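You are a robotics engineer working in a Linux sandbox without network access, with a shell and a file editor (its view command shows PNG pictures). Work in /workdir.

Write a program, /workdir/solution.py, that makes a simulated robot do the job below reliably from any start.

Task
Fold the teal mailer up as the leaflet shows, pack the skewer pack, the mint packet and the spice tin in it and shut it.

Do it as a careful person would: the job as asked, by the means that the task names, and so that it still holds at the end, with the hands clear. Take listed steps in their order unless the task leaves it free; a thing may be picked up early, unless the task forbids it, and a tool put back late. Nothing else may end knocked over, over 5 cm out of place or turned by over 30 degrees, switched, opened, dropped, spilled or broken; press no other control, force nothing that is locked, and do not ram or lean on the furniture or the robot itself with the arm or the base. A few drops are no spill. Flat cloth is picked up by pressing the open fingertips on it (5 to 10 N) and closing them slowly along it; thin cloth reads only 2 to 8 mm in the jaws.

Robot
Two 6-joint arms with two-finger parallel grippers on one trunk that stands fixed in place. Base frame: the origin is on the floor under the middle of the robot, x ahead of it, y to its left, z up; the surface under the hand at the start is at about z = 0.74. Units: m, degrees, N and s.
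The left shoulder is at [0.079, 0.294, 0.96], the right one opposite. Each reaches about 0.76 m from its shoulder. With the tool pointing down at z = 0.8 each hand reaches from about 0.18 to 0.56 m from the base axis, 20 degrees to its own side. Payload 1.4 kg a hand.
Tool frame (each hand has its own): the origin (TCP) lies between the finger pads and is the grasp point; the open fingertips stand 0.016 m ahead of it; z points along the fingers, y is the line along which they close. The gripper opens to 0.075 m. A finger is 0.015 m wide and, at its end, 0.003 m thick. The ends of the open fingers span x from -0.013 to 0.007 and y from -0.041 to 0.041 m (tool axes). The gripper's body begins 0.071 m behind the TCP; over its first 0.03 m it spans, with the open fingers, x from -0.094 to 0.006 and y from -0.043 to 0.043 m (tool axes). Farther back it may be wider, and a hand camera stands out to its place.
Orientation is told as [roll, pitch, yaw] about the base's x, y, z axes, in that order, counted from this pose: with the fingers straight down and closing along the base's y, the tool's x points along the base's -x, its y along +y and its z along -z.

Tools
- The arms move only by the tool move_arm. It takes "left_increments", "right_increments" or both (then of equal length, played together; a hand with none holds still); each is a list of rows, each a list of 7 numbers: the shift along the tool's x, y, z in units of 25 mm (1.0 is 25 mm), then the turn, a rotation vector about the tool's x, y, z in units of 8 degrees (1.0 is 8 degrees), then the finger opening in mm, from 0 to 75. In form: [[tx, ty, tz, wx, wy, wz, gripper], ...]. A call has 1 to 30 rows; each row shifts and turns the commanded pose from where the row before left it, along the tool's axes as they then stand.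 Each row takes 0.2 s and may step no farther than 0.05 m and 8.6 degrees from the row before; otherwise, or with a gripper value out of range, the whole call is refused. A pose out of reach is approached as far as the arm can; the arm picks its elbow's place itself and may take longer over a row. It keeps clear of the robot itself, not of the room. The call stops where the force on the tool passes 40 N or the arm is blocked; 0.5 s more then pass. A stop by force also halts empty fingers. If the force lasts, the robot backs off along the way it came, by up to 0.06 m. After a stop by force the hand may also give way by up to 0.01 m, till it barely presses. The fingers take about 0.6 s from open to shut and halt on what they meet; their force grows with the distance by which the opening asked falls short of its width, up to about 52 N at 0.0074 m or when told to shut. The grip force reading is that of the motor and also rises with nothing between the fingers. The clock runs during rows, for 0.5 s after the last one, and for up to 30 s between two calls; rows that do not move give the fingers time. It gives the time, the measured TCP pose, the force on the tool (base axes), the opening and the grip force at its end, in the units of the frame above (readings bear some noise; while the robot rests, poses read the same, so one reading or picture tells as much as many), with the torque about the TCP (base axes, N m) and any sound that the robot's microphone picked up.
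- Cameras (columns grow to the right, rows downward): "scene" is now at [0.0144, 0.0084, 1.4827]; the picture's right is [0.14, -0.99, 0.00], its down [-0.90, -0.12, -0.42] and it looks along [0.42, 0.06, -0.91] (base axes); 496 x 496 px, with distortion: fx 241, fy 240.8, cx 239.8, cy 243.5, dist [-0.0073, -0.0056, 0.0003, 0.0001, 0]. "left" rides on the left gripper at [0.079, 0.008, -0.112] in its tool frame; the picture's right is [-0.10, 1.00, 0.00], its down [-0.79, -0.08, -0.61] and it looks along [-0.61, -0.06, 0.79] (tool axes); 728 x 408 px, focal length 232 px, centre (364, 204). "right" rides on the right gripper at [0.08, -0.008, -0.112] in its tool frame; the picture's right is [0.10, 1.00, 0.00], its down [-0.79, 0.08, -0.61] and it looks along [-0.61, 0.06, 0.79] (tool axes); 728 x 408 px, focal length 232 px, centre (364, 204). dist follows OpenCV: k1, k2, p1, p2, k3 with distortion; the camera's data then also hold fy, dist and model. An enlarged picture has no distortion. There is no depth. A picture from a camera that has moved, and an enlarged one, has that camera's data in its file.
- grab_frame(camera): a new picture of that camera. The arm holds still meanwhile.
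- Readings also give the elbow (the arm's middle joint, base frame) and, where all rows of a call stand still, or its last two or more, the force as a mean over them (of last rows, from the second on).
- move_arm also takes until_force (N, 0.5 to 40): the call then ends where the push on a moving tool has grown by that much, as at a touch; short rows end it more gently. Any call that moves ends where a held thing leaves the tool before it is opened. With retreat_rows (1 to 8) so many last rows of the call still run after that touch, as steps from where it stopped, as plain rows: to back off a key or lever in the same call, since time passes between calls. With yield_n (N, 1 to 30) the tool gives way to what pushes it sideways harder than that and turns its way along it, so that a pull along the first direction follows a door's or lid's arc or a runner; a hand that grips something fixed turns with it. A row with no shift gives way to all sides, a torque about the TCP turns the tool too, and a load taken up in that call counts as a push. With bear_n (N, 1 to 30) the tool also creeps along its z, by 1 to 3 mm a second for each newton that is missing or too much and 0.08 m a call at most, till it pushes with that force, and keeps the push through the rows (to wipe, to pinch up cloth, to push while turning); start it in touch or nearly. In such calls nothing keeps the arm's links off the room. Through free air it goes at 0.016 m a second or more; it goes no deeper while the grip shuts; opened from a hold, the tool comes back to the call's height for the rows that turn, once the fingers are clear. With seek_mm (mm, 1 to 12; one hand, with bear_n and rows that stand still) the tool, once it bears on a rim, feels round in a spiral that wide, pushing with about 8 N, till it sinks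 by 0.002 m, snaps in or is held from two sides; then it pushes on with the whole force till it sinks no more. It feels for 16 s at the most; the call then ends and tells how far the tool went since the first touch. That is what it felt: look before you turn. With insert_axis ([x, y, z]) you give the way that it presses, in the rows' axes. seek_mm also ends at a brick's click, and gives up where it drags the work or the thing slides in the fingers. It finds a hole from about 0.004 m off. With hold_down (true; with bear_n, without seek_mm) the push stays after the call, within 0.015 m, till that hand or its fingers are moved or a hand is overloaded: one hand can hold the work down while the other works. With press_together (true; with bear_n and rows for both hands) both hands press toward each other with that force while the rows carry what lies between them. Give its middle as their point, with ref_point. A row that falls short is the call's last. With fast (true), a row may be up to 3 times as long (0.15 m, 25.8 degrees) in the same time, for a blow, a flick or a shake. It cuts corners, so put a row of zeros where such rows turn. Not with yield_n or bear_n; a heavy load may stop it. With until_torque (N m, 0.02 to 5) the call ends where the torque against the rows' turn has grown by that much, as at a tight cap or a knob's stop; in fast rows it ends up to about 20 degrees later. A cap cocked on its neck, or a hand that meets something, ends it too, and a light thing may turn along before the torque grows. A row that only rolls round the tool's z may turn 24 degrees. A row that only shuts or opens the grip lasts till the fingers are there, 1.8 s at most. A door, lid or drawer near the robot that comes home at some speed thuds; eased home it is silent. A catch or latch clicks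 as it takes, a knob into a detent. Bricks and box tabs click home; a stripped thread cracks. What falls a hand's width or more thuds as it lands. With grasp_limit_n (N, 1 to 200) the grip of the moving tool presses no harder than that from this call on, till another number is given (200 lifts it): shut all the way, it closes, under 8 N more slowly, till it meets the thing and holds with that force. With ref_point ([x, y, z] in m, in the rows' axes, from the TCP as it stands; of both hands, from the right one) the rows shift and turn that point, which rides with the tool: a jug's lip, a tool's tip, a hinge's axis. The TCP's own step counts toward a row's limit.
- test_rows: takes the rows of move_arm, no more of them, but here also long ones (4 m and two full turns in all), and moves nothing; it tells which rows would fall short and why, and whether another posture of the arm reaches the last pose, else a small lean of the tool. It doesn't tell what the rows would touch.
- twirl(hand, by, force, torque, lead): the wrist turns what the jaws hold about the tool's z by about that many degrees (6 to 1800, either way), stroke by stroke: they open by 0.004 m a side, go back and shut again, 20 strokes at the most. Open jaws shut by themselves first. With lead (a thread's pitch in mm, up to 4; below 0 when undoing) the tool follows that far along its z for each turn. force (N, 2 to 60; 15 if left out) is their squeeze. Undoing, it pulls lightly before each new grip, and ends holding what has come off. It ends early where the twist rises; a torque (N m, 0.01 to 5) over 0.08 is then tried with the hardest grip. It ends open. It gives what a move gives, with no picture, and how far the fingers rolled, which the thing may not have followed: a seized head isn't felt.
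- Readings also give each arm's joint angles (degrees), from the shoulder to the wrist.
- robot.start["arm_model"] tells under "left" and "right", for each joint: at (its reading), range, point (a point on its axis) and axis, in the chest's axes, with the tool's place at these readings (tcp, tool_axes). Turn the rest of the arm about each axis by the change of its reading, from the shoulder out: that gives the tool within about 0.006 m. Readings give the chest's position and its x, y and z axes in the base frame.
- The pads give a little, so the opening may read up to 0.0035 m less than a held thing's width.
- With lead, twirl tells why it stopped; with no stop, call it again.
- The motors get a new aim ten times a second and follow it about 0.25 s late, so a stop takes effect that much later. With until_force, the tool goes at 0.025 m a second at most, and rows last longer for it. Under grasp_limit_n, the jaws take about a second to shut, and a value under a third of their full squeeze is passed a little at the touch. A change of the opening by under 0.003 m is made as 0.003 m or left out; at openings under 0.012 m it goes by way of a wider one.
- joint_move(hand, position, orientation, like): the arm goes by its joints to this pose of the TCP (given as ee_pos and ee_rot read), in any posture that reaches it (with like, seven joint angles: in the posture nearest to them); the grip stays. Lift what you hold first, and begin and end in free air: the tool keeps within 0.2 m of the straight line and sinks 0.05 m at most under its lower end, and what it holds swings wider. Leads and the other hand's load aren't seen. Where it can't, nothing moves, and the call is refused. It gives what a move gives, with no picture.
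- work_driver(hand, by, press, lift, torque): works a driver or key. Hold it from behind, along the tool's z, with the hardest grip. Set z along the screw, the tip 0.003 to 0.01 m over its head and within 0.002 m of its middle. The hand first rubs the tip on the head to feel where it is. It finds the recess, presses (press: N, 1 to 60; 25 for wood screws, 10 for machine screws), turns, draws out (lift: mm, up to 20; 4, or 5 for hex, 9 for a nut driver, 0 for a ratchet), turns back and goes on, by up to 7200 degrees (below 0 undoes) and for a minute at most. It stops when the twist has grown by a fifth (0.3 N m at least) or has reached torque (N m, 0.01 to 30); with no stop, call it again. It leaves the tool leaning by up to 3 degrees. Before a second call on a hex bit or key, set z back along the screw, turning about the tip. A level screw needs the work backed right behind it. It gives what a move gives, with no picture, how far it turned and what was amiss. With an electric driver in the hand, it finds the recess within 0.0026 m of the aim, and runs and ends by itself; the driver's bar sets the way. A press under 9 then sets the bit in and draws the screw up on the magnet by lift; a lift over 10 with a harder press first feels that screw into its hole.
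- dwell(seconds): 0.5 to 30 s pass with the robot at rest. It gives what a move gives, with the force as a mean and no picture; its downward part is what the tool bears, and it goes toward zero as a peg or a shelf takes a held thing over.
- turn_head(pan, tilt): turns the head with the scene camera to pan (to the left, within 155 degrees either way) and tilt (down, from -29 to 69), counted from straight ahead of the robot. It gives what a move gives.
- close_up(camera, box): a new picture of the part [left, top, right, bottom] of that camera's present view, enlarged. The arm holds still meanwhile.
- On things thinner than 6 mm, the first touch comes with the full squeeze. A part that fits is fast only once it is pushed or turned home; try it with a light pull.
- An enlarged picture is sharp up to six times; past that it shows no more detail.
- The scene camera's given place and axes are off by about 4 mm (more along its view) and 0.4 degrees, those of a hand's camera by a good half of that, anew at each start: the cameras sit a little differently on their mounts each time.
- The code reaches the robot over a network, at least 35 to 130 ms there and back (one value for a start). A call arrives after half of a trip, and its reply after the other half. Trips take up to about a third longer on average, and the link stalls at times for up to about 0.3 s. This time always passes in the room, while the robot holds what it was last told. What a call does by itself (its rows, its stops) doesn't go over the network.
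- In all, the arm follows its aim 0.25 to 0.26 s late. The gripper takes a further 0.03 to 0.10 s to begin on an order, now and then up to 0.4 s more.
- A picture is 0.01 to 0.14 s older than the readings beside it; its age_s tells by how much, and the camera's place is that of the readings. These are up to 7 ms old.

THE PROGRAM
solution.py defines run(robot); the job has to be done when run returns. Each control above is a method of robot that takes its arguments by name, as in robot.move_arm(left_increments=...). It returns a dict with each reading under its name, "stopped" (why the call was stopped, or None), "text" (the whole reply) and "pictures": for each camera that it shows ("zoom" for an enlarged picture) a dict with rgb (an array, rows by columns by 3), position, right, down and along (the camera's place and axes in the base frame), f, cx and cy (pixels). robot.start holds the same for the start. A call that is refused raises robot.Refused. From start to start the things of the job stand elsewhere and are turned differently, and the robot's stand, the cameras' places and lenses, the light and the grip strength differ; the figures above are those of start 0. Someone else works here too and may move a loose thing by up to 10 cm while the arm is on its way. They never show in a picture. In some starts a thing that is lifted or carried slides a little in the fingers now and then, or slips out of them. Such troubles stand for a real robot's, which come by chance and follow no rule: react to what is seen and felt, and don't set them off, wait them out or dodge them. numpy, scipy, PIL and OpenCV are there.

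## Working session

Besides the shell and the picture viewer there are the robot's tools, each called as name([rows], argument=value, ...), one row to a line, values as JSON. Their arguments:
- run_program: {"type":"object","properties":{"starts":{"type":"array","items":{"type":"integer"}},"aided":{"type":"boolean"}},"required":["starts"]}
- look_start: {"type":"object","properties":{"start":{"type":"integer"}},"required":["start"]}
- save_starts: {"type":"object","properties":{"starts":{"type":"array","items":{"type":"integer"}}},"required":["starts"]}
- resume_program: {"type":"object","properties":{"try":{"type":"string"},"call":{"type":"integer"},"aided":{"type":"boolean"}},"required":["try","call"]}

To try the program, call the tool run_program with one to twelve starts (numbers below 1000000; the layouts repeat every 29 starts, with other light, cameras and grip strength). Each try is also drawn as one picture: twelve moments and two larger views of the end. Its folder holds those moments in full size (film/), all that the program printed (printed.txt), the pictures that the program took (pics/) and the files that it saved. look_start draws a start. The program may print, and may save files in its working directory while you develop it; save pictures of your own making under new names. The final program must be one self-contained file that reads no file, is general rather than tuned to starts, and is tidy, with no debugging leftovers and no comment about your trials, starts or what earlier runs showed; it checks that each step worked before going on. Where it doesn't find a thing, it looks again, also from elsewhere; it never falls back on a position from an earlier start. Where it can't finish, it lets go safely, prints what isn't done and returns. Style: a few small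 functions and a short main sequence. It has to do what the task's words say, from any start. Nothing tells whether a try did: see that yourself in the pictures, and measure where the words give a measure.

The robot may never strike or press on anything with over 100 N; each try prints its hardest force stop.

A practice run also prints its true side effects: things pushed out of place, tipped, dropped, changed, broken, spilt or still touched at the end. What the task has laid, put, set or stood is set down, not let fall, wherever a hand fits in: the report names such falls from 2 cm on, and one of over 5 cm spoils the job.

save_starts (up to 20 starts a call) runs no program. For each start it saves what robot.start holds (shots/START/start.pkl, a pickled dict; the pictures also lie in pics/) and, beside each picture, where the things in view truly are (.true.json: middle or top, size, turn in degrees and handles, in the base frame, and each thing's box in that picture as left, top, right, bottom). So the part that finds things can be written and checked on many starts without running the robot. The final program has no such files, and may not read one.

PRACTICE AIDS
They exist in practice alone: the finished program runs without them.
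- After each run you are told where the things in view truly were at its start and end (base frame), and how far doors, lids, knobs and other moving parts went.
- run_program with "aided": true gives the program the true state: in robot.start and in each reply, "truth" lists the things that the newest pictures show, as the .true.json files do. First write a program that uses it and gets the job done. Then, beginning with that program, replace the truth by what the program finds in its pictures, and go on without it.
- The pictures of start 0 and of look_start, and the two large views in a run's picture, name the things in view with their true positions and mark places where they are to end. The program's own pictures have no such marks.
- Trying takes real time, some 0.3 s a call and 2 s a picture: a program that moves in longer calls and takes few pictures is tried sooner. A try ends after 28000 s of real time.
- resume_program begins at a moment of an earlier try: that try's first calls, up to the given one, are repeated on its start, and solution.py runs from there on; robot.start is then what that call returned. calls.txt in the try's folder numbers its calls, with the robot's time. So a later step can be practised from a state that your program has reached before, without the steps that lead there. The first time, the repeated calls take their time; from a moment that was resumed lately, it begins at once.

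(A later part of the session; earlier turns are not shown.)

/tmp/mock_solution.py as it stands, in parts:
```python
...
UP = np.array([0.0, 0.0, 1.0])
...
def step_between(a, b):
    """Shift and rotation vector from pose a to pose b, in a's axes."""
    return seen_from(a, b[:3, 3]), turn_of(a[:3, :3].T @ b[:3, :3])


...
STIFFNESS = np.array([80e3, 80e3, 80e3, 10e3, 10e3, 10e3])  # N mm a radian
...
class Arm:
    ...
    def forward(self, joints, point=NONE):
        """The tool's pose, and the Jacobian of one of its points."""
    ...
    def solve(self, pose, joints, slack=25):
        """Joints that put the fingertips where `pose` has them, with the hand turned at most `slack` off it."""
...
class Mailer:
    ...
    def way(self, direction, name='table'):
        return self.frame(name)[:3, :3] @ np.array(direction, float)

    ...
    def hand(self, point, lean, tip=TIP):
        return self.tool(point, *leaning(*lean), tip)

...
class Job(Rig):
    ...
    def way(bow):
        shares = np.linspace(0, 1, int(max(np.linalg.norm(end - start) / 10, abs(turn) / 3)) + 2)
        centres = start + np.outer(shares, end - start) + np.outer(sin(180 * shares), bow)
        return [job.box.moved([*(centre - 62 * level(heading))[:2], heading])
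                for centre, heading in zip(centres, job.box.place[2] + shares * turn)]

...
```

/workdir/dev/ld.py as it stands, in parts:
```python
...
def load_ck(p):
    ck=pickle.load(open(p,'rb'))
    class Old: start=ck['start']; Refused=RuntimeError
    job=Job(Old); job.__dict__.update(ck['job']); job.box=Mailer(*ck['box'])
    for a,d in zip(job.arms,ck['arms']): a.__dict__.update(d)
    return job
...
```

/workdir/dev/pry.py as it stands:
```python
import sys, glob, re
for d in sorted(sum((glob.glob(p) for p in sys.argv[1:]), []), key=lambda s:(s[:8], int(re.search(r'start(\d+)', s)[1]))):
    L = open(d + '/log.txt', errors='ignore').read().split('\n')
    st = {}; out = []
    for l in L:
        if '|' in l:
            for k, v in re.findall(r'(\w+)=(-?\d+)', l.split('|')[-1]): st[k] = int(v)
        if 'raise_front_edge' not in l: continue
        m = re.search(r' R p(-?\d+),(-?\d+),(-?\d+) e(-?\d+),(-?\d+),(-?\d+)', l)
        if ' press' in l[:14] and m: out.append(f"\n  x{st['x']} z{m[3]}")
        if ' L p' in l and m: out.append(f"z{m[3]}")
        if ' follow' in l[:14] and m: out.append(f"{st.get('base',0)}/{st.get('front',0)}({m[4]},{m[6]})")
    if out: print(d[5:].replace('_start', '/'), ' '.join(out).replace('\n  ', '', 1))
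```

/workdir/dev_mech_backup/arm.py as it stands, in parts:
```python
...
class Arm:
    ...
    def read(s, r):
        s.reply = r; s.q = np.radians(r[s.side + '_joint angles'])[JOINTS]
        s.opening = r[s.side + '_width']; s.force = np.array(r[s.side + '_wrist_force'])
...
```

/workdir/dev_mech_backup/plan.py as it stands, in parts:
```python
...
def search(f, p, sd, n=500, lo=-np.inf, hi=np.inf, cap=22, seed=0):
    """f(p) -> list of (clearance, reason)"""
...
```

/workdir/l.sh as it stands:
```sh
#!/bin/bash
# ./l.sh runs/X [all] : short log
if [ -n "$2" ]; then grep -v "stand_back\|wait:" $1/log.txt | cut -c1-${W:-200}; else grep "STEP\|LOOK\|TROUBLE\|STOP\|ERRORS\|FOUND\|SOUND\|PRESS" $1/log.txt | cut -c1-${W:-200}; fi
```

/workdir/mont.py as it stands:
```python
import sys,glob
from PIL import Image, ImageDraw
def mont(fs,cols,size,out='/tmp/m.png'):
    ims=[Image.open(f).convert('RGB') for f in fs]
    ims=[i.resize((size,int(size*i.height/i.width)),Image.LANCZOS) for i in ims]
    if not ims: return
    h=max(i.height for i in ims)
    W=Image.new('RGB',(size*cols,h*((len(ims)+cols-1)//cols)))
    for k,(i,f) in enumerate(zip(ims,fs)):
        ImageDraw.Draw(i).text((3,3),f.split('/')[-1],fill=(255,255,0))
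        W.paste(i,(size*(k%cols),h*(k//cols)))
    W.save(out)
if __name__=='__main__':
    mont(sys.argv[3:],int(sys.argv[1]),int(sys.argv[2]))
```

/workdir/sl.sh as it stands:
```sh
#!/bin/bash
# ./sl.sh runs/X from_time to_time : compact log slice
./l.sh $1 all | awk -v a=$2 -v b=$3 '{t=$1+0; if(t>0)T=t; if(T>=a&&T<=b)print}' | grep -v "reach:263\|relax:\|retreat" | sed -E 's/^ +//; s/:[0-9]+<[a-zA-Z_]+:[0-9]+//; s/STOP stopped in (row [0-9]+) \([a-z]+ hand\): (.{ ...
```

```bash
cd /workdir; for p in "18 1312" "20 1463" "9 1124" "1 1118" "5 1465"; do set -- $p; echo == $1; W=150 ./sl.sh runs/097_start$1 $(($2+30)) $(($2+75)) | grep -v "LOOK\|reach" | head -26; done
```

```text
== 18
1343 follow R p29,-13,161 e6,2,1 w54 F-13,-10,-1 | lid=6 tuck=127
1344 insist R p26,-14,159 e3,1,0 w54 F-12,-9,-2 | tuck=125
1345 insist R p26,-14,158 e3,1,-1 w54 F-5,-4,1 |
1346 follow R p24,-12,152 e12,3,-2 w34 F13,10,4 | lid=12 tuck=141
1347 ease L p-30,96,77 e-1,0,-1 w40 F4,1,3 |
1349 let_up L p-27,186,156 e2,0,3 w40 F0,-2,-4 |
1351 follow R p10,-15,148 e16,0,11 w34 F9,7,6 | lid=18 x=423 y=1 skx=422 sky=0 mix=424 miy=-2 spx=421 spy=1
1353 follow R p-11,-14,133 e8,1,13 w34 F6,8,4 | lid=36 tuck=138
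1355 follow R p-31,-14,110 e0,1,9 w34 F4,7,4 | lid=58 tuck=132 rW=89
1356 follow R p-37,-15,90 e0,0,4 w39 F0,2,8 | lid=70 tuck=125 mit=4 spy=-1 spw=93 spt=4
1358 shut_lid:1663 R p-45,-10,91 e8,-2,6 w48 F-4,-8,2 | tuck=109 y=4 sky=3 miy=1 miw=-88 mit=0 spy=3 spt=0
1359 shut_lid:1663 R p-47,-8,92 e13,0,20 w59 F2,4,13 | lid=64 tuck=106 x=420 skx=420 skw=75 mix=422 spx=419
1361 shut_lid:1663 R p-45,-8,94 e19,0,36 w65 F1,2,19 q59,36,98,27,123,-32 sent59,41,101,26,115,-30 | lid=61 tuck=108
1362 shut_lid:1663 R p-45,-8,92 e19,0,38 w65 F0,1,25 q59,36,99,26,123,-32 sent59,42,102,26,113,-29 |
1362 shut_lid:1663 R p-47,-9,89 e17,-1,35 w65 F-1,0,29 q59,36,99,26,123,-32 sent59,44,103,26,110,-29 |
1374 ease R p-43,-8,95 e20,0,41 w66 F0,1,16 q59,36,98,26,124,-32 sent59,40,101,25,117,-30 |
1376 lift R p-60,-10,155 e3,-2,11 w67 F0,-2,-4 | lid=38 tuck=84 x=412 y=6 skx=411 sky=5 mix=414 miy=3 spx=411 spy=5
1380 stand_by L p-40,215,145 e0,0,5 w0 F7,4,0 R p-42,-220,132 e-2,-5,-8 w0 F0,0,2 | x=417 y=-16 yaw=4 skx=417 sky=-17 skw=84 mix=
== 20
1493 follow R p30,-17,154 e8,-2,-4 w33 F5,2,-2 | lid=9 tuck=139
1494 ease L p-32,98,72 e-3,2,-6 w40 F1,3,1 |
1496 let_up L p-26,183,155 e3,-3,2 w40 F0,-1,-4 |
1498 follow R p11,-18,151 e8,-3,8 w33 F10,7,4 | lid=14 x=425 y=-4 skx=427 mix=426 miy=5 spx=426 spy=-4
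1500 follow R p-4,-18,141 e7,-3,14 w33 F8,6,3 | lid=26
1501 follow R p-20,-17,123 e4,-2,15 w33 F5,6,3 | lid=41
1504 follow R p-28,-16,101 e4,-1,7 w38 F0,0,7 | lid=56 tuck=137
1505 shut_lid:1663 R p-36,-14,97 e9,-6,6 w48 F-4,-8,3 | lid=58 tuck=122 y=-2 miy=7 spy=-2
1507 shut_lid:1663 R p-44,-12,84 e9,-4,6 w58 F2,-1,8 | lid=67 tuck=109 spx=424
1508 shut_lid:1663 R p-41,-11,82 e17,-3,18 w65 F3,-1,11 q54,35,101,25,117,-37 sent55,38,103,25,112,-35 | front=87 lid=63 tuck=112
1509 shut_lid:1663 R p-41,-10,82 e17,-2,21 w65 F2,-2,17 q54,35,101,25,117,-37 sent55,40,104,25,110,-35 |
1510 shut_lid:1663 R p-41,-11,81 e17,-3,20 w65 F1,-2,23 q54,35,101,25,117,-37 sent55,42,105,26,107,-34 |
1521 ease R p-39,-10,83 e19,-2,22 w65 F2,-2,8 q54,35,101,24,118,-37 sent55,38,102,24,114,-36 | tuck=114
1523 lift R p-53,-9,159 e5,-1,8 w66 F1,-1,-4 | front=90 lid=28 tuck=94 x=413 base=2 skx=413 skz=754 skt=2 mix=411 miz=770 mit=2 sp
1527 stand_by L p-38,214,144 e2,-1,4 w0 F7,4,0 R p-42,-219,133 e-2,-4,-7 w65 F0,-2,3 | lid=34 tuck=97 rI=88 x=460 y=-101 yaw=-110
1537 stand_by L p-39,214,144 e1,-1,4 w0 F6,2,0 R p-39,-216,139 e1,-1,-1 w2 F0,1,-5 | tuck=27 lW=86 rT=90 x=374 y=8 yaw=-68 base=9
== 9
1154 follow R p45,-14,170 e10,1,6 w53 F-11,-8,0 | lid=5 tuck=127
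1154 insist R p36,-15,162 e1,0,-2 w53 F-13,-9,-1 | tuck=125
1155 insist R p34,-16,160 e-1,-1,-4 w53 F-13,-10,-2 |
1157 follow R p32,-14,153 e9,1,-6 w33 F13,9,3 | lid=10 tuck=141
1158 ease L p-29,97,76 e0,1,-2 w40 F-1,1,4 |
1160 let_up L p-28,187,150 e1,1,-3 w40 F1,-1,-5 |
1162 follow R p16,-16,149 e13,-1,5 w33 F10,8,5 | lid=15 x=435 y=-10 skx=435 sky=-14 mix=433 miy=-10 spx=432 spy=-7
1164 follow R p0,-16,138 e11,-1,11 w33 F7,7,4 | lid=27 x=433
1166 follow R p-17,-15,122 e7,0,14 w33 F4,6,3 | lid=43 tuck=138
1168 follow R p-26,-15,105 e6,0,10 w37 F0,0,8 | lid=54 tuck=133
1170 shut_lid:1663 R p-38,-12,96 e7,-4,4 w47 F-3,-7,2 | lid=62 tuck=115 y=-7 skx=432 sky=-12 mix=430 miy=-8 spx=429 spy=-5
1171 shut_lid:1663 R p-43,-10,88 e10,-2,9 w60 F1,4,9 | lid=64 tuck=106
1172 shut_lid:1663 R p-41,-10,90 e16,-2,26 w65 F1,1,15 q55,31,105,20,117,-42 sent55,35,108,19,111,-40 | lid=59
1173 shut_lid:1663 R p-42,-9,88 e16,-1,27 w65 F-1,0,21 q55,31,105,20,117,-42 sent55,36,109,20,109,-40 | tuck=108
1174 shut_lid:1663 R p-44,-10,86 e14,-2,25 w65 F-1,-2,26 q55,31,106,20,117,-42 sent55,38,110,22,107,-39 |
1186 ease R p-40,-10,91 e17,-2,30 w66 F-2,-3,14 q55,31,105,20,118,-42 sent55,34,108,18,113,-41 |
1187 lift R p-48,-6,165 e10,2,14 w66 F1,-1,-3 | lid=34 tuck=85 x=425 skx=424 mix=423 spx=421
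1191 stand_by L p-39,217,142 e1,2,2 w0 F6,2,0 R p-37,-221,135 e3,-6,-5 w0 F1,0,3 | y=-22 yaw=8 skx=426 sky=-26 skw=-91 miy=-22 mi
== 1
1148 insist R p36,-14,163 e5,1,0 w54 F-10,-7,0 |
1149 insist R p31,-16,156 e0,-1,-6 w54 F1,0,3 |
1151 follow R p29,-14,157 e10,1,0 w34 F0,0,1 | lid=10 tuck=135  STOP the held thing left th
1155 follow R p24,-15,159 e5,0,1 w34 F-10,-11,-4 | x=424 y=-6 yaw=-1 skx=422 sky=-4 mix=425 miy=-5 miw=98 spx=422 spy=-4
1156 ease L p-31,99,75 e-2,3,-3 w40 F4,1,-5 |
1158 let_up L p-26,186,154 e3,0,1 w40 F0,0,-5 |
1160 follow R p14,-14,152 e14,1,11 w34 F10,9,5 | lid=17 x=422 spx=420
1162 follow R p-3,-14,140 e10,1,15 w34 F6,7,4 | lid=30
1164 follow R p-22,-13,120 e4,2,14 w34 F3,6,4 | lid=48 tuck=129
1166 follow R p-33,-13,97 e0,2,6 w38 F-1,0,6 | lid=63 tuck=120
1168 shut_lid:1663 R p-40,-9,94 e7,-1,5 w48 F-2,-8,2 | tuck=106 y=-3 skx=420 sky=-1 mix=423 miy=-3 spy=-1
1169 shut_lid:1663 R p-47,-8,81 e8,0,4 w60 F2,0,6 | lid=71 tuck=103
1171 shut_lid:1663 R p-52,-7,63 e8,1,1 w67 F3,0,5 | lid=82 tuck=96
1172 shut_lid:1663 R p-58,-10,51 e2,-2,-8 w67 F2,0,7 | lid=91 tuck=89 x=419 skx=418 sky=-3 mix=421 spx=417
1172 shut_lid:1663 R p-58,-9,50 e1,-1,-9 w67 F1,-2,12 | y=-5
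1184 ease R p-56,-10,52 e4,-2,-7 w67 F0,-1,0 |
1186 lift R p-52,-5,158 e8,3,10 w66 F0,-1,-4 |
1190 stand_by L p-38,214,145 e2,-1,5 w0 F7,4,1 R p-37,-220,139 e3,-5,-1 w0 F-1,0,4 |
== 5
1495 follow R p45,-12,173 e12,3,10 w54 F-1,2,6 | tuck=126
1496 insist R p37,-13,162 e5,2,-1 w54 F-6,-4,3 | lid=7 tuck=128
1497 insist R p35,-13,159 e2,2,-4 w54 F-1,0,4 |
1500 follow R p31,-12,158 e10,3,0 w33 F5,5,2 | lid=10 tuck=137  STOP the held thing left th
1503 follow R p29,-13,157 e8,2,-1 w33 F10,6,0 |
1504 ease L p-30,99,73 e-1,3,-6 w40 F4,1,-4 |
1506 let_up L p-26,187,153 e3,0,0 w40 F0,-2,-5 |
1508 follow R p16,-14,153 e14,1,10 w33 F11,9,4 | lid=17 x=428 skx=428 mix=427 spx=424
1510 follow R p-4,-13,140 e8,2,14 w33 F7,7,4 | lid=32 tuck=134
1512 follow R p-24,-13,119 e1,2,12 w33 F4,6,4 | lid=51 tuck=129
1514 follow R p-35,-13,95 e-2,2,2 w37 F1,0,5 | lid=67 tuck=118 x=431 skx=430 mix=429 spx=427
1516 shut_lid:1663 R p-42,-10,92 e5,-2,1 w48 F-5,-8,2 | tuck=104 x=429 sky=-1 miy=3
1518 shut_lid:1663 R p-48,-9,79 e6,-1,1 w60 F3,0,6 | lid=75 tuck=102
1519 shut_lid:1663 R p-54,-9,61 e5,-1,-2 w67 F3,0,5 | lid=86 tuck=94 skx=428 spx=425
1520 shut_lid:1663 R p-57,-9,53 e2,-1,-7 w67 F4,2,8 | lid=91 tuck=89 mix=427
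1521 shut_lid:1663 R p-57,-10,52 e2,-2,-8 w67 F2,-1,14 |
1533 ease R p-54,-9,54 e4,-1,-6 w66 F1,0,1 |
1534 lift R p-52,-4,158 e7,4,8 w66 F2,-2,-4 |
1538 stand_by L p-40,215,142 e0,0,2 w0 F8,3,0 R p-40,-219,134 e0,-4,-6 w0 F1,0,4 |
```

```bash
cd /workdir; sed -n 1,125p src/7_fold.py
```

```text
# ---------------------------------------------------------------- folding
# The card springs back by about a third, so each crease is bent well past its angle and held for a while.

PRY_AT = -70


def pin(job, arm, point, lean, back=70, over=35):
    """Pin the card to the table with the shut fingertips."""
    pose = job.box.hand((*point, 5), lean)
    arm.go(shifted(drawn_back(pose, back), over * UP), width=0)
    arm.press(pose, 16)


def look_again(job, loose=()):
    """See that the mailer has stayed where it was while a hand came to pin it."""
    before = job.box.place
    expect(np.linalg.norm(job.look(loose).place - before) < 20, 'the mailer has moved')
    return job.box


def over_wall(job, arm):
    arm.go(job.box.hand((-10, 110 * arm.side, 135), sided(arm.side, -60, 30, 33)), width=0)


def unpin(job, arm):
    arm.ease()
    arm.go(shifted(drawn_back(arm.goal, 70), 35 * UP))
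    over_wall(job, arm)


def pry_front_edge(job, keys):
    """Press a fingertip against the front edge and raise it for a while. Keys: the front half's angle, the hand's tilt,
    how far up the finger the edge lies, and the inward and upward force."""
    (left, right), box, pad = job.arms, job.box, finger(30)

    def outside(u, height):
        return box.hand((u, PRY_AT, height), (0, 8, -90), pad)

    def edge(angle, tilt, deep, inward, up):
        point = (61.5 - 193 * cos(angle), PRY_AT, floor + 193 * sin(angle))
        push = [inward * cos(angle) + up * sin(angle), inward / 8, up * cos(angle) - inward * sin(angle)]
        return box.hand(point, (0, tilt, -90), pad - deep * UP), 60, box.way(push)

    right.go(outside(-148, 60), width=60)
    right.press(outside(-142, 2), 3)
    floor, down = max(box.local(carry(right.pose, pad))[2], -4), left.push
    right.go(edge(0, 8, 0, 0, 0)[0], push=box.way([2, 0, -2]), step=3)
    job.play({right: right.stay(edge(0, 8, 0, 9, -2)[2]), left: left.stay(down - box.way([3, 0, 0]))})
    right.follow([(0, 8, 0, 9, -1), (1.5, 8, 0, 9, 1.5), *keys], edge, [1, 2, 2, 9, 1.2], burst=15)
    job.wait(5)
    left.play(left.stay(down))
    right.follow([(*keys[-1][:3], 3, 0), (12, 12, keys[-1][2], 0, 0)], edge, [4, 4, 2, 9, 1.2])
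    right.go(shifted(right.goal, box.way([-22, 0, 0])), shifted(right.goal, box.way([-22, -10, 20])), step=25)


def raise_front_edge(job):
    """Pry the front half up while the back wall is held down: first by friction alone, which leaves a gap under the
    edge, then further with the finger in that gap."""
    pry_front_edge(job, [(4, 5, 0, 9, 2.5), (15, -3, 0, 9, 4.5), (27, -12, 0, 9, 5.5)])
    pry_front_edge(job, [(4, 11, 0, 9, 2), (15, 22, 1, 8, 3), (30, 30, 4, 7, 3), (44, 30, 8, 6, 3)])
    expect(job.guess({'base': 5, 'back': 5}, [(10, 10)]).angles['base'] > 6, 'the front edge has not risen')


def fold_front_wall(job):
    left, right = job.arms
    get_ready(job, flat=True)
    job.box = job.box.bent({'base': max(job.box.angles['base'], job.box.angles['back'])})
    pin(job, left, (108, 0), (-80, 44, -40))
    if look_again(job).point((-131.5, 0, 0), 'front')[2] < TABLE + 22:
        raise_front_edge(job)
    box = job.box

    def grip(angle, down):
        return box.bent({'base': 0, 'back': 0, 'front': angle}).pinching('front', (-107, -50), 47), 0, -down * UP

    pinch, (u, _, height) = grip(62, 0)[0], box.local(box.point((-131.5, 0, 0), 'front'))
    low = np.clip(height - 26, 9, 45)

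    def under(ahead, height):
        return tool(box.point((u + ahead, -50, height)), pinch[:3, 2], pinch[:3, 0], finger(-37.5 * np.sign(pinch[2, 1])))

    right.go(under(-12, low + 60), width=75)
    right.reach(under(-6, low + 11), step=15)
    right.go(under(0, low), under(16, low), step=4)
    route = right.route(pinch, step=5, turn=6)
    right.play([(joints, width, push) for (joints, _, push), width in zip(route, np.linspace(75, 0, len(route) + 1)[1:])])
    right.pinch('front wall', -3 * UP)
    left.ease()
    left.go(shifted(left.goal, box.way([0, 30, 60])), shifted(left.goal, box.way([-30, 200, 120])))
    right.follow([(62, 3), (100, 6), (155, 6)], grip, 5, burst=6)
    job.wait(9)
    right.follow([(155, 6), (100, 4)], grip, 6)
    right.let_go()
    right.lift(70)


def check_front_wall(job):
    box = job.guess({'front': 22, 'base': 4, 'back': 4}, [(80, 12, 12), (35, 12, 12), (0, 12, 12), (0, 0, 0)])
    expect(box.angles['front'] > 72, 'the front wall does not stand')


def fold_back_wall(job):
    """Swing the lid over by its left wing, the back wall with it."""
    (left, right), wing = job.arms, ('wing', 1)
    get_ready(job, flat=True)
    left.go(job.box.hand((170, 230, 160), (-62, 60, -80)), width=40)
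    job.box = job.box.bent({'base': 0})
    pin(job, right, (8, -18), (63, 22, -30), 0, 145)
    box = look_again(job)
    start = box.angles['back']

    def grip(back, lid, bend, heading, ahead=0, up=0):
        return box.bent({'back': back, 'lid': lid, wing: bend}).pinching(wing, (192, 120), heading), 0, box.way([ahead, 0, up])

    def under(ahead, v, up):
        axes = grip(start, 0, 30, -72)[0][:3, :3]
        point = box.point((61.5 + 130 * cos(start) + ahead, v, max(9, 130 * sin(start) - 16) + up))
        return tool(point, axes[:, 2], axes[:, 0], finger(-20 * np.sign(axes[2, 1])))

    rising = [(13, 2, 30, -73, 0, 2), (35, 3, 27, -82, -1, 2), (60, 3, 26, -92, -1.5, 2), (80, 0, 18, -102, -2, 0)]
    first = (start + 2, *(np.interp(start + 2, np.array(rising)[:, 0], column) for column in np.array(rising).T[1:]))
    upright, over = (86, 0, 16, -102, -2, -9), (158, -14, 0, -100, 0, -10)
    if start < 22:
```

```bash
cd /workdir; for s in 5 20; do echo == $s; t=$(grep -a "STEP 3 " runs/097_start$s/log.txt | cut -d' ' -f1); W=170 ./sl.sh runs/097_start$s $t $((t+150)) | grep -v "reach \|stand_b\|swing" | head -42; done
```

```text
== 5
184 LOOK bring [426.5  -6.5   1.4] d-6,1,-1  | 
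184 LOOK bring [426.6  -6.5   1.4] d-5,2,-1  | 
184 STEP 3 fold the front wall
191 pin L p102,43,94 e3,-5,4 w0 F-11,2,0 |
198 press L p105,3,4 e-3,3,-1 w0 F-4,2,21 |
198 LOOK look_again [426.7  -6.8   1.4] d-5,1,-1  | 
202 pry_front_edge R p-119,-68,63 e0,2,-1 w60 F-5,-6,1 |
206 press R p-111,-69,4 e2,1,-2 w60 F-1,0,6 |
208 pry_front_edge R p-101,-67,4 e1,3,0 w61 F-9,-4,4 |
209 pry_front_edge L p103,2,3 e-5,1,-2 w0 F-7,3,20 R p-99,-66,4 e3,4,0 w61 F-14,-6,2 |
212 follow R p-90,-71,42 e7,-1,2 w61 F-16,-5,1 | front=5 back=10 x=435 y=-10 base=11
216 follow R p-71,-72,86 e11,-2,8 w61 F-19,-8,2 | front=8 back=25 x=440 base=25
217 follow R p-69,-72,89 e12,-2,8 w61 F-18,-6,1 |
224 pry_front_edge L p107,1,4 e-1,1,-1 w0 F-1,1,20 |
226 follow R p-101,-71,44 e-3,-1,-2 w60 F7,4,-2 | front=1 back=6 x=435 base=6
227 pry_front_edge R p-116,-76,68 e4,4,2 w60 F4,6,-1 |
228 pry_front_edge R p-114,-68,64 e4,2,0 w60 F-5,-3,1 |
234 press R p-112,-68,4 e0,2,-2 w60 F0,0,6 | back=2 base=2
235 pry_front_edge R p-95,-63,6 e6,7,2 w60 F-7,-5,3 | back=4 base=4
237 pry_front_edge L p108,-1,8 e1,-2,3 w0 F6,-1,1 R p-95,-62,8 e7,8,4 w61 F-1,0,1 |   STOP stopped in row 2 (left hand): the arm was blocked 
TROUBLE the arm stopped: stopped in row 2 (left hand): the arm was blocked (hand on something outside); the commanded pose is now the measured one pry_front_edge:1149<rai
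241 in_place L p110,-4,14 e1,-2,5 w14 F-1,0,1 |
243 ease L p107,29,36 e2,2,-1 w14 F12,-4,-3 |
246 in_place R p-96,-63,7 e0,0,0 w74 F-1,0,0 |
248 ease R p-97,-62,49 e5,1,2 w74 F0,-2,-3 |
258 LOOK check_front_wall:1199 [430.8  -9.    2.6] d-4,1,0 base=7 back=6 | 
TROUBLE the front wall does not stand check_front_wall:1200
262 in_place L p-263,557,222 e-1,-2,3 w28 F3,7,3 |
264 ease L p-264,557,255 e-1,-1,-4 w28 F-2,-8,-4 |
268 in_place R p-316,-520,221 e1,-1,3 w74 F1,1,-3 |
270 ease R p-315,-516,259 e1,1,0 w74 F-3,6,-5 |
278 pin L p105,46,86 e5,-2,-4 w0 F-11,2,0 |
286 press L p108,1,4 e0,1,-1 w0 F2,-1,18 |
286 LOOK look_again [430.8  -9.    2.6] d-4,1,0 base=7 back=6 | 
290 pry_front_edge R p-120,-66,62 e-2,4,-2 w60 F-1,-1,3 |
296 press R p-117,-73,4 e-4,-3,-3 w60 F2,0,7 | back=2 base=2
297 pry_front_edge R p-101,-70,4 e1,0,0 w60 F-9,-5,4 |
298 pry_front_edge L p104,0,3 e-4,0,-2 w0 F-5,3,19 R p-98,-69,4 e4,1,1 w61 F-16,-6,3 |
302 follow R p-90,-71,45 e7,-1,4 w61 F-15,-6,0 | back=16 x=438 base=16
305 follow R p-70,-72,88 e13,-2,9 w61 F-19,-7,3 | front=7 back=29 x=444 base=29
306 follow R p-68,-72,91 e13,-2,10 w61 F-19,-8,2 |
313 pry_front_edge L p109,1,4 e1,1,-1 w0 F-9,3,18 |
== 20
307 LOOK bring [428.5  -3.9   2.2] d-6,-7,0  | 
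307 LOOK bring [428.5  -4.    2.2] d-5,-7,0  | 
307 STEP 3 fold the front wall
314 pin L p106,51,97 e6,3,6 w0 F-11,1,-1 |
321 press L p104,2,2 e-4,2,-3 w0 F-7,4,20 |
321 LOOK look_again [428.5  -4.1   2.2] d-5,-6,0  | 
324 pry_front_edge R p-121,-70,62 e-2,0,-2 w60 F-4,-6,1 |
330 press R p-112,-69,5 e0,1,-1 w60 F0,1,4 |
331 pry_front_edge R p-93,-66,9 e8,4,3 w60 F-6,-4,2 |
332 pry_front_edge L p101,2,1 e-7,2,-4 w0 F2,2,21 R p-54,-46,22 e48,24,16 w60 F-5,-3,1 q46,36,108,21,97,-46 sent45,36,108,19,98,-47 |
336 follow R p-27,-45,70 e70,25,28 w60 F-7,-6,1 q42,35,96,35,94,-50 sent42,36,95,37,93,-50 |
339 follow R p-9,-50,97 e73,20,17 w60 F-10,-6,0 q38,41,77,56,87,-54 sent37,42,76,57,86,-55 |
340 follow R p-7,-52,98 e74,18,16 w60 F-11,-6,-1 q37,42,75,57,86,-55 sent37,43,74,58,86,-56 |
346 pry_front_edge L p103,2,1 e-5,2,-4 w0 F-3,2,19 |
348 follow R p-99,-72,47 e-1,-2,0 w60 F6,5,-2 |
350 pry_front_edge R p-115,-75,72 e5,5,4 w60 F4,5,0 |
350 pry_front_edge R p-115,-66,67 e4,4,3 w60 F-5,-4,1 |
356 press R p-112,-68,4 e0,2,-2 w60 F0,-1,4 |
357 pry_front_edge R p-101,-68,4 e1,2,0 w60 F-8,-4,2 |
358 pry_front_edge L p102,2,1 e-6,2,-4 w0 F2,3,19 R p-99,-67,5 e3,3,1 w60 F-14,-5,2 |
362 follow R p-94,-68,54 e4,2,3 w60 F0,6,-2 | front=5 back=10 x=436 base=11
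366 follow R p-50,-54,119 e33,16,22 w60 F1,1,-4 q51,18,118,17,112,-44 sent51,17,117,18,114,-45 | front=-1 back=0 x=434 base=0
369 follow R p-30,-60,151 e27,10,17 w60 F-6,-5,-1 q48,17,112,23,112,-47 sent48,18,111,24,111,-48 |
371 follow R p-23,-60,156 e25,10,13 w60 F-7,-6,-2 q47,18,109,25,111,-48 sent47,18,108,26,111,-49 |
377 pry_front_edge L p104,2,2 e-4,1,-3 w0 F1,3,19 |
380 follow R p-94,-69,39 e2,1,1 w60 F-6,-5,1 |
381 pry_front_edge R p-110,-75,65 e8,5,6 w60 F3,4,-1 |
381 LOOK raise_front_edge [428.7  -4.5   2.4] d-5,-6,-1  | 
TROUBLE the front edge has not risen raise_front_edge
383 in_place R p-113,-78,64 e5,2,5 w74 F4,4,-1 |
385 ease R p-125,-78,101 e2,1,3 w74 F0,-2,-4 |
389 in_place L p103,-8,10 e-5,-8,5 w14 F-1,1,3 |
391 ease L p98,28,35 e-5,0,1 w14 F11,-3,-3 |
401 LOOK check_front_wall:1199 [429.5  -5.1   2.5] d-6,-6,-1 front=-3 | 
TROUBLE the front wall does not stand check_front_wall:1200
406 in_place L p-260,543,221 e-2,-2,1 w28 F1,0,0 |
408 ease L p-256,545,259 e0,0,-1 w28 F-4,-5,-4 |
411 in_place R p-311,-517,221 e-1,2,1 w74 F1,1,-3 |
413 ease R p-309,-516,258 e0,2,-1 w74 F-4,6,-5 |
422 pin L p97,47,92 e-2,-1,2 w0 F-12,2,0 |
431 press L p108,1,2 e0,1,-3 w0 F-4,1,19 |
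431 LOOK look_again [429.5  -5.2   2.5] d-6,-6,-1 front=-3 | 
```

```bash
cd /workdir; W=130 ./sl.sh runs/097_start20 432 640 | grep  "pry_front\|follow\|press\|TROUBLE" | grep -v "pry_front_edge L p[-0-9,]* e[-0-9,]* w0 F[-0-9,]* |" | sed 's/pry_front_edge/pry/; s/ q[-0-9,]* sent[-0-9,]*//' | head -48; cat dev/ld.py; python3 dev/pry.py 'runs/097*' | cut -c1-250
```

```text
435 pry R p-119,-66,64 e-1,4,0 w60 F-5,-5,2 |
439 press R p-113,-71,4 e-1,-1,-2 w60 F0,1,4 |
440 pry R p-94,-66,8 e8,4,4 w60 F-7,-5,4 |
442 pry L p106,0,2 e-2,0,-3 w0 F1,1,20 R p-54,-48,19 e48,22,15 w60 F-4,-3,1 q45,36,109,20,
445 follow R p-25,-45,66 e72,25,26 w60 F-8,-6,2 |
449 follow R p-6,-49,94 e77,21,15 w60 F-10,-5,-1 |
450 follow R p-4,-49,95 e77,21,14 w60 F-10,-6,-1 |
458 follow R p-104,-72,43 e-6,-2,-3 w60 F5,5,-2 |
459 pry R p-118,-76,68 e2,4,2 w60 F3,6,-1 |
460 pry R p-111,-65,68 e8,5,4 w60 F-5,-3,0 |
465 press R p-112,-70,3 e0,0,-3 w60 F-1,2,6 |
467 pry R p-105,-71,3 e-4,-1,0 w60 F-7,-4,3 |
468 pry L p104,1,-1 e-4,1,-6 w0 F6,1,19 R p-100,-70,4 e2,0,0 w60 F-12,-6,5 |
471 follow R p-96,-70,51 e3,0,1 w60 F0,4,-2 | front=5 back=10 x=436 base=10
475 follow R p-53,-55,114 e31,15,18 w60 F0,0,-4 | front=0
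478 follow R p-32,-63,143 e24,7,10 w60 F-5,-6,0 |
480 follow R p-26,-65,149 e21,5,8 w60 F-7,-6,-2 |
489 follow R p-94,-71,39 e2,-1,1 w60 F-4,-2,2 |
490 pry R p-115,-76,61 e3,4,3 w60 F3,4,-1 |
TROUBLE the front edge has not risen raise_front_edge
TROUBLE the front wall does not stand check_front_wall:1200
538 press L p104,2,2 e-4,2,-3 w0 F2,2,20 |
542 pry R p-122,-69,62 e-3,1,-2 w60 F-4,-5,0 |
549 press R p-115,-73,3 e-3,-3,-3 w60 F0,-1,6 |
550 pry R p-102,-67,4 e0,3,1 w60 F-8,-4,2 |
551 pry L p102,3,1 e-6,3,-4 w0 F2,2,18 R p-100,-67,5 e2,3,1 w60 F-15,-8,2 |
555 follow R p-90,-71,44 e7,-1,4 w60 F-16,-7,1 | front=5 back=11 x=439 y=-1 yaw=4 base=11
559 follow R p-71,-72,89 e12,-2,11 w60 F-18,-7,2 | front=8 back=26 x=444 base=26
559 follow R p-69,-72,92 e12,-2,11 w60 F-18,-8,2 |
568 follow R p-104,-75,44 e-6,-5,-2 w60 F6,5,-2 | front=1 back=6 x=438 base=6
569 pry R p-120,-79,67 e0,1,2 w60 F4,4,-1 |
570 pry R p-118,-69,66 e0,1,2 w60 F-6,-4,1 |
575 press R p-114,-70,3 e-2,0,-3 w60 F1,3,6 | back=2 base=2
576 pry R p-98,-68,4 e4,2,0 w60 F-8,-5,4 |
578 pry L p103,2,1 e-4,2,-4 w0 F0,2,18 R p-94,-66,5 e7,4,2 w60 F-12,-6,3 |
581 follow R p-83,-65,59 e16,5,10 w60 F1,4,0 | back=18 x=441 base=18
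585 follow R p-65,-65,107 e19,5,11 w60 F-2,-2,-4 | front=5 back=30 x=447 base=30
588 follow R p-39,-63,139 e17,7,6 w60 F-8,-6,-2 | back=42 x=455 base=43
590 follow R p-31,-63,147 e16,7,5 w60 F-8,-5,-1 | back=45 x=457 base=46
599 follow R p-96,-70,38 e1,0,1 w60 F-6,-5,2 | front=1 back=18 x=441 base=18
600 pry R p-114,-77,62 e4,3,4 w60 F4,4,-1 | back=15 base=15
616 follow R p-53,-49,45 e8,1,-1 w2 F-6,1,3 | front=76 x=446 base=11
618 follow R p-27,-49,31 e13,1,-11 w2 F-9,1,3 | front=108 x=464 y=1 base=5
620 follow R p-14,-50,17 e10,0,-10 w2 F-15,1,6 | front=133 back=18 lO=0 rO=0 x=478 y=-6 yaw=-2 base=0
621 follow R p-9,-48,15 e12,2,-5 w2 F-13,0,6 | front=138 lFE=-2 rFE=-2 x=485 yaw=-7
633 follow R p-62,-57,34 e-9,-7,-12 w2 F8,0,-2 | front=99 lO=2 rFE=-1 x=435 y=-15 yaw=4 base=4
import pickle,glob,sys,time
for f in sorted(glob.glob('/workdir/src/*.py')): exec(open(f).read())
np.set_printoptions(precision=1,suppress=True,linewidth=200)
def load_ck(p):
    ck=pickle.load(open(p,'rb'))
    class Old: start=ck['start']; Refused=RuntimeError
    job=Job(Old); job.__dict__.update(ck['job']); job.box=Mailer(*ck['box'])
    for a,d in zip(job.arms,ck['arms']): a.__dict__.update(d)
    return job
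exec(open('/workdir/dev/geo2.py').read())
def box_gap(box,parts,skip=()):
    best=(99,'','')
    for k,X in parts.items():
        if k in skip or k=='l1': continue
        for n,p in PANELS.items():
            Y=seen_from(box.frame(n),X); d=np.hypot(np.maximum((Y[:,:2]@p.sides[:,:2].T+p.sides[:,2]).max(1),0),np.maximum(abs(Y[:,2]-1.5)-1.5,0)).min()
            if d<best[0]: best=(round(d),k,n)
    return best
097/1 z0 z4
097/2 z8 z8
097/5 z4 z8 z4 z5 z5 z5 z5 z5 z9
097/9 z5 z6
097/12 z6 z7
097/18 z7 z8
097/19 z7 z7
097/20 z22 z5 z19 z4 z5 z5
```

```bash
cd /workdir; cat > /tmp/b.py <<'E'
exec(open('dev/ld.py').read())
for s in (5,20,1,2,9,12,18,19):
    job=load_ck(f'runs/097_start{s}/ck_3.pkl'); a=job.left
    pose=job.box.hand((108,0,5),(-80,44,-40)); q=a.solve(pose,np.radians([-20,30,90,40,90,0]))
    out=[]
    for down,br in ((16,0),(16,2.5),(16,3),(14,3),(13,3)):
        give=a.forward(q)[1][:3].T@(-down*UP-job.box.way([br,0,0]))/STIFFNESS
        sh,v=step_between(a.forward(q)[0],a.forward(q+give)[0])
        out.append(f'{np.linalg.norm(sh):.0f}/{np.degrees(np.linalg.norm(v)):.1f}')
    print(s,np.degrees(q),np.degrees(give),out, np.degrees(a.friction).round(1).tolist() if s==5 else '')
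E
python3 /tmp/b.py; grep -a "blocked" runs/09*/log.txt | grep -av TROUBLE | cut -c1-200 | sed 's/stopped in.*//' | head -20
```

```text
5 [21.9 67.6 58.8 27.9 55.1 -4.9] [ 0.6  5.3  3.3  7.2  4.6 -1.1] ['103/15.3', '114/18.1', '117/18.8', '104/16.9', '98/15.9'] [[0.7, 1.3, 0.5, 0.8, 0.7, 0.3], [-0.5, -1.5, -0.9, -1.2, -0.8, -0.6]]
20 [ 20.4  65.4  62.8  24.8  52.9 -10.4] [ 0.6  5.3  3.3  7.6  4.7 -0.9] ['103/15.7', '115/18.5', '118/19.2', '105/17.2', '99/16.3'] 
1 [23.6 53.7 86.6  5.7 53.3 -2.3] [ 0.7  5.   3.3  9.   4.2 -1. ] ['104/17.0', '116/19.8', '119/20.4', '106/18.3', '100/17.3'] 
2 [  9.2  52.8  88.3  18.9  49.2 -12.4] [ 0.5  4.5  2.9  5.7  6.  -1.3] ['79/12.8', '91/15.4', '93/16.1', '84/14.5', '79/13.7'] 
9 [ 15.7  59.1  76.   22.4  53.6 -13.3] [ 0.6  4.9  3.1  6.6  4.8 -0.9] ['89/13.8', '102/16.7', '104/17.4', '94/15.7', '88/14.9'] 
12 [13.4 51.4 91.4  9.  53.2 -8.5] [ 0.6  4.7  3.1  7.9  4.7 -1. ] ['91/15.1', '104/18.0', '107/18.7', '96/16.8', '91/15.9'] 
18 [ 22.2  62.9  67.2  21.6  52.9 -11.3] [ 0.6  5.3  3.3  8.   4.6 -0.9] ['104/16.1', '116/19.0', '119/19.7', '106/17.7', '100/16.7'] 
19 [ 20.1  63.8  65.8  24.1  49.4 -14.1] [ 0.6  5.2  3.3  7.3  5.3 -1. ] ['101/15.4', '112/18.3', '115/18.9', '103/17.0', '97/16.1'] 
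runs/091_start20/log.txt:  563 follow:314<_trial:1841 R p-102,-72,33 e14,-2,6 w30 F0,0,0 | front=3 back=7 x=447 y=0 yaw=5 base=7  STOP 
runs/094_start20/log.txt:  460 _trial:1836<_exp:1853 L p104,0,6 e3,0,1 w0 F4,-1,2 R p-119,-67,2 e-2,3,0 w30 F0,0,1 |   STOP 
runs/097_start5/log.txt:  237 pry_front_edge:1149<raise_front_edge:1161 L p108,-1,8 e1,-2,3 w0 F6,-1,1 R p-95,-62,8 e7,8,4 w61 F-1,0,1 |   STOP 
runs/097_start5/log.txt:  324 pry_front_edge:1149<raise_front_edge:1161 L p110,-3,9 e2,-3,4 w0 F3,-1,0 R p-98,-67,5 e4,3,1 w61 F-1,0,1 |   STOP 
runs/097_start5/log.txt:  414 pry_front_edge:1149<raise_front_edge:1161 L p112,-2,9 e4,-2,4 w0 F5,-1,2 R p-98,-69,5 e4,1,1 w61 F-1,-1,1 |   STOP 
runs/097_start5/log.txt:  474 pry_front_edge:1149<raise_front_edge:1160 L p106,0,8 e-2,0,3 w0 F6,0,1 R p-101,-68,5 e1,2,1 w60 F-1,-2,0 |   STOP 
```

```bash
cd /workdir; grep -a -n -B1 OFFGRIP runs/097_start1/log.txt | cut -c1-140; cat dev/x_off.py; grep -n "def patches_of" -B12 -A32 src/4_vision.py; ls runs/097_start1/pics | wc -l; grep -a "close_up" runs/097_start1/calls.txt | awk '{print $1,$2,$3,$4}' | sed -n '30,70p' | tr '\n' ';'
```

```text
461-  815 fetch:1516<pack:1541 R p-16,-226,41 e-1,-1,-1 w35 F-6,-1,1 | skx=414 sky=-225 skz=785 skw=79
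462:OFFGRIP skewer pack -41.0 3 call 
--
485-  856 fetch:1516<pack:1541 L p-14,225,42 e1,0,0 w51 F8,-1,-3 | mix=415 miy=225 miz=784 miw=98
486:OFFGRIP mint packet -47.5 -3 call 
--
508-  894 fetch:1516<pack:1541 L p-14,225,41 e1,0,-1 w55 F-8,1,2 | spx=410 spy=227 spz=786 spw=101
509:OFFGRIP spice tin -42.5 -5 call 

_off = off_grip
def off_grip(job, arm, name):
    o = _off(job, arm, name); k = name[:2]; _truth(job.last)
    t = (np.array([TR.get(k + 'x', 0), TR.get(k + 'y', 0)]) + job.box.place[:2] - [TR.get('x', 0), TR.get('y', 0)] - carry(arm.pose, TIP)[:2]) @ level(bearing(arm.pose[:3, 2]))[:2]
    log('OFFGRIP', name, o, round(t), 'call', getattr(job.last, 'n', '')); return 0
206-    coloured = np.uint8(view.chart((view.yellowness > 0.22) | (view.redness > 0.3) | view.teal) > 0.5)
207-    solid = cv2.morphologyEx(cv2.morphologyEx(coloured, cv2.MORPH_CLOSE, np.ones((3, 3))), cv2.MORPH_OPEN, np.ones((15, 15)))
208-    patches = cv2.connectedComponents(solid)[1]
209-    top = binary_fill_holes(patches == np.median(patches[stencil([box.corners('back')]) > 0]))
210-    edge = np.median(CHART[top.argmax(0)[top.any(0)], 0, 0]) + 8
211-    return (cv2.morphologyEx(np.uint8(top), cv2.MORPH_CLOSE, np.ones((21, 21))) > 0) & (CHART[..., 0] > edge), edge
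212-
213-
214-GOODS = {'skewer pack': (158, 36, 16), 'mint packet': (95, 52, 16), 'spice tin': (85, 55, 17)}  # in the order of packing
215-HIDDEN = 215  # nearer than this, the robot's own body may hide part of a thing
216-
217-
218:def patches_of(view, name):
219-    """The solid patches of a picture that have the colour of one of the goods."""
220-    mask = {'skewer pack': (view.yellowness > 0.6) & (view.redness > 0.1) & (view.redness < 0.43),
221-            'mint packet': (view.yellowness > 0.24) & (view.redness < 0.03),
222-            'spice tin': view.redness > 0.43}[name]
223-    mask = cv2.morphologyEx(np.uint8(mask), cv2.MORPH_OPEN, np.ones((3, 3)))
224-    mask = np.uint8(binary_fill_holes(cv2.morphologyEx(mask, cv2.MORPH_CLOSE, np.ones((7, 7)))))
225-    return cv2.morphologyEx(mask, cv2.MORPH_OPEN, cv2.getStructuringElement(cv2.MORPH_ELLIPSE, (1 + 2 * int(view.focal / 110),) * 2))
226-
227-
228-def outline_of(name, place, margin=0):
229-    half = np.array(GOODS[name][:2]) / 2 + margin
230-    return carry(frame([*place[:2], 0], turning(np.radians(place[2]) * UP)), [(*half * way, 0) for way in ((1, 1), (-1, 1), (-1, -1), (1, -1))])
231-
232-
233-def find_good(view, name, height=0):
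234-    """Places (x, y, heading) of patches that have the colour and size of one of the goods, lying `height` over the table."""
235-    length, width, thickness = GOODS[name]
236-    contours = cv2.findContours(patches_of(view, name), cv2.RETR_EXTERNAL, cv2.CHAIN_APPROX_NONE)[0]
237-    for contour in sorted(contours, key=cv2.contourArea, reverse=True):
238-        spots = view.spots(contour[:, 0], height + thickness / 2)[:, :2]
239-        centre, sides, heading = cv2.minAreaRect(np.float32(spots))
240-        least = (25, 20) if spots[:, 0].min() < HIDDEN else (length - 11, width - 11)
241-        if least[0] < max(sides) < length + 19 and least[1] < min(sides) < width + 19:
242-            yield np.array([*centre, heading + 90 * (sides[1] > sides[0])])
238
201 331.9 s close_up;228 375.6 s close_up;231 386.7 s close_up;232 387.0 s close_up;233 387.4 s close_up;234 387.5 s close_up;235 387.7 s close_up;236 387.9 s close_up;237 388.1 s close_up;238 388.3 s close_up;257 420.5 s close_up;258 420.8 s close_up;259 420.9 s close_up;260 421.1 s close_up;261 421.3 s close_up;262 421.5 s close_up;263 421.7 s close_up;264 421.9 s close_up;275 438.6 s close_up;310 499.9 s close_up;318 512.9 s close_up;353 574.4 s close_up;375 605.9 s close_up;386 620.7 s close_up;427 688.4 s close_up;435 704.1 s close_up;488 786.8 s close_up;490 795.1 s close_up;491 795.5 s close_up;492 795.7 s close_up;502 815.3 s close_up;503 815.5 s close_up;512 835.0 s close_up;513 835.3 s close_up;515 836.3 s close_up;516 836.7 s close_up;517 836.9 s close_up;528 855.7 s close_up;529 855.9 s close_up;539 876.5 s close_up;540 876.9 s close_up;
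```

```bash
cd /workdir; ls runs/097_start1/pics | grep png | sed -n '76,100p' | tr '\n' ' '; python3 - <<'E'
import re
L=[l for l in open('/workdir/runs/097_start1/calls.txt') if 'close_up' in l or 'grab_frame' in l]
for i,l in enumerate(L):
    if re.search(r' (815\.3|855\.7|89[345]\.\d) s',l): print(i,l[:110].strip())
E
```

```text
316_zoom.png 353_zoom.png 362_zoom.png 399_zoom.png 422_zoom.png 433_zoom.png 476_zoom.png 485_zoom.png 540_zoom.png 542_zoom.png 543_zoom.png 544_zoom.png 554_zoom.png 555_zoom.png 565_zoom.png 566_zoom.png 568_zoom.png 569_zoom.png 570_zoom.png 581_zoom.png 582_zoom.png 593_zoom.png 594_zoom.png 596_zoom.png 597_zoom.png 84 502 815.3 s close_up
91 528 855.7 s close_up
98 553 894.3 s close_up
99 554 894.5 s close_up
```

```bash
cd /workdir; ls runs/097_start1/pics | grep png | sed -n '101,106p' | tr '\n' ' '; P=runs/097_start1/pics; python3 mont.py 3 420 $P/554_zoom.png $P/581_zoom.png $P/607_zoom.png
```

```text
598_zoom.png 607_zoom.png 608_zoom.png 616_zoom.png 617_zoom.png 626_zoom.png 
```

View /tmp/m.png

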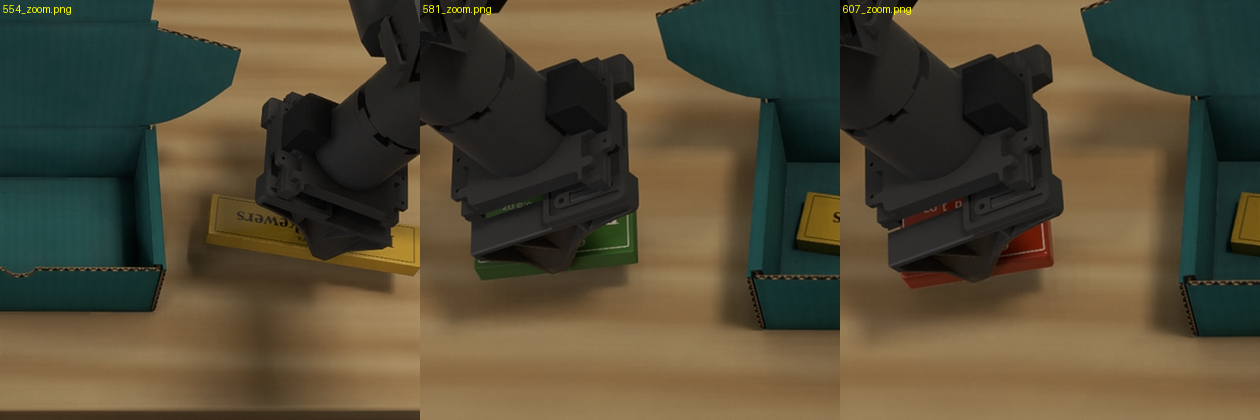

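```bash
cd /workdir; cat runs/097_start1/pics/554_zoom.json | cut -c1-600; sed -n 1,50p src/4_vision.py; cat dev/v1.py | head -20
```

```text
{"position": [0.0203, 0.0, 1.4875], "right": [0.001, -1.0, 0.0], "down": [-0.8734, -0.0008, -0.4871], "along": [0.4871, 0.0005, -0.8734], "f": 1249.8, "cx": 19.3, "cy": 288.4, "age_s": 0.029}

# ---------------------------------------------------------------- pictures

CELL = 4.0
CHART = np.stack(np.meshgrid(np.arange(100, 900, CELL), np.arange(-760, 760, CELL), TABLE, indexing='ij'), -1)[:, :, 0]


def cells(points):
    """(column, row) of points on the chart of the table."""
    return ((np.asarray(points)[..., :2] - CHART[0, 0, :2]) / CELL)[..., ::-1]


def stencil(polygons):
    chart = np.zeros(CHART.shape[:2], np.uint8)
    for polygon in polygons:
        cv2.fillPoly(chart, [np.int32(8 * cells(polygon))], 1, shift=3)
    return chart


def sample(image, pixels):
    pixels = np.float32(pixels).reshape(-1, np.shape(pixels)[-2], 2)
    return cv2.remap(np.float32(image), pixels[..., 0], pixels[..., 1], cv2.INTER_LINEAR).squeeze()


class View:
    """A picture, its camera, and the edges in it where teal meets wood or the brown cut edge of the card."""

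    def __init__(self, picture):
        axes = np.array([picture['right'], picture['down'], picture['along']]).T
        self.camera = frame(1000 * np.array(picture['position']), turning(turn_of(axes)))
        self.focal, self.centre = picture['f'], np.array([picture['cx'], picture['cy']]) - 0.5
        self.size = picture['rgb'].shape[1::-1]
        red, green, blue = np.moveaxis(np.log(cv2.GaussianBlur(np.float32(picture['rgb']), (0, 0), 0.7) + 8), -1, 0)
        self.redness, self.yellowness, self.tealness = red - green, green - blue, blue - red
        self.teal = (self.tealness > 0.22) & (self.redness < -0.15)
        self.wood = (self.yellowness > 0.22) & (self.redness > 0.08)
        self.edges, self.normals = np.hsplit(np.vstack([self.find_edges(np.float32(picture['rgb']) @ [1, 0, -1]), self.find_cuts()]), 2)

    def find_edges(self, warmth):
        """Points where teal meets something warm, with their outward normals."""
        face = np.uint8(self.teal)
        rows, columns = np.nonzero(face > cv2.erode(face, cv2.getStructuringElement(cv2.MORPH_CROSS, (3, 3))))
        rows, columns = np.r_[0, 0, rows], np.r_[0, 0, columns]
        slope = np.stack(np.gradient(cv2.GaussianBlur(self.tealness, (0, 0), 1.2))[::-1], -1)[rows, columns]
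        edges, normals = np.c_[columns, rows], -slope / (np.linalg.norm(slope, axis=1, keepdims=True) + 1e-6)
        warm = np.min([sample(self.tealness, edges + out * normals) for out in (1.8, 3.3)], 0) < -0.3
        warm &= sample(self.tealness, edges + 5 * normals) < 0.1
        outs = np.arange(-1.25, 4, 0.5)
        rise = np.diff([sample(warmth, edges + out * normals) for out in outs], axis=0).clip(0.01) ** 2
        edges = edges + normals * ((outs[1:] - 0.25) @ rise / rise.sum(0))[:, None]
"""replay saved looks: python3 dev/v1.py 'runs/083*' pattern [all]"""
exec(open('/workdir/dev/ld.py').read())
def short(n): return n if isinstance(n, str) else 'rl'[n[1] > 0] + ''.join(w[0] for w in n[0].split()).upper()
def replay(f):
    d=pickle.load(open(f,'rb')); p=dict(d['pic']); p['rgb']=cv2.imdecode(p['rgb'],1); v=View(p); v.camera=v.camera@d['eye']
    job=Job.__new__(Job); job.box=Mailer(*d['prior']); job.close_view=job.overview=lambda:v
    return d,v,job
if __name__=='__main__' and len(sys.argv)>2:
  for f in sorted(glob.glob(sys.argv[1]+'/look_*.pkl')):
    d=pickle.load(open(f,'rb'))
    if not re.search(sys.argv[2],d['where']): continue
    d,v,job=replay(f); a,k=d['args']; t=time.time(); T=d['true']
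    try: job.look(*a,**k); ok=''
    except Trouble: ok='FAIL'
    b=job.box; L=dict(a[0]) if a else {}
    print(f[5:-4],d['where'][:14],ok,f'{time.time()-t:.0f}s',(b.place-[T['x'],T['y'],T['yaw']]).round(),' '.join(f"{short(n)}={b.angles[n]:.0f}({T.get(short(n),0):.0f})" for n in L if len(sys.argv)>3 or abs(b.angles[n]-T.get(short(n),0))>3))
```

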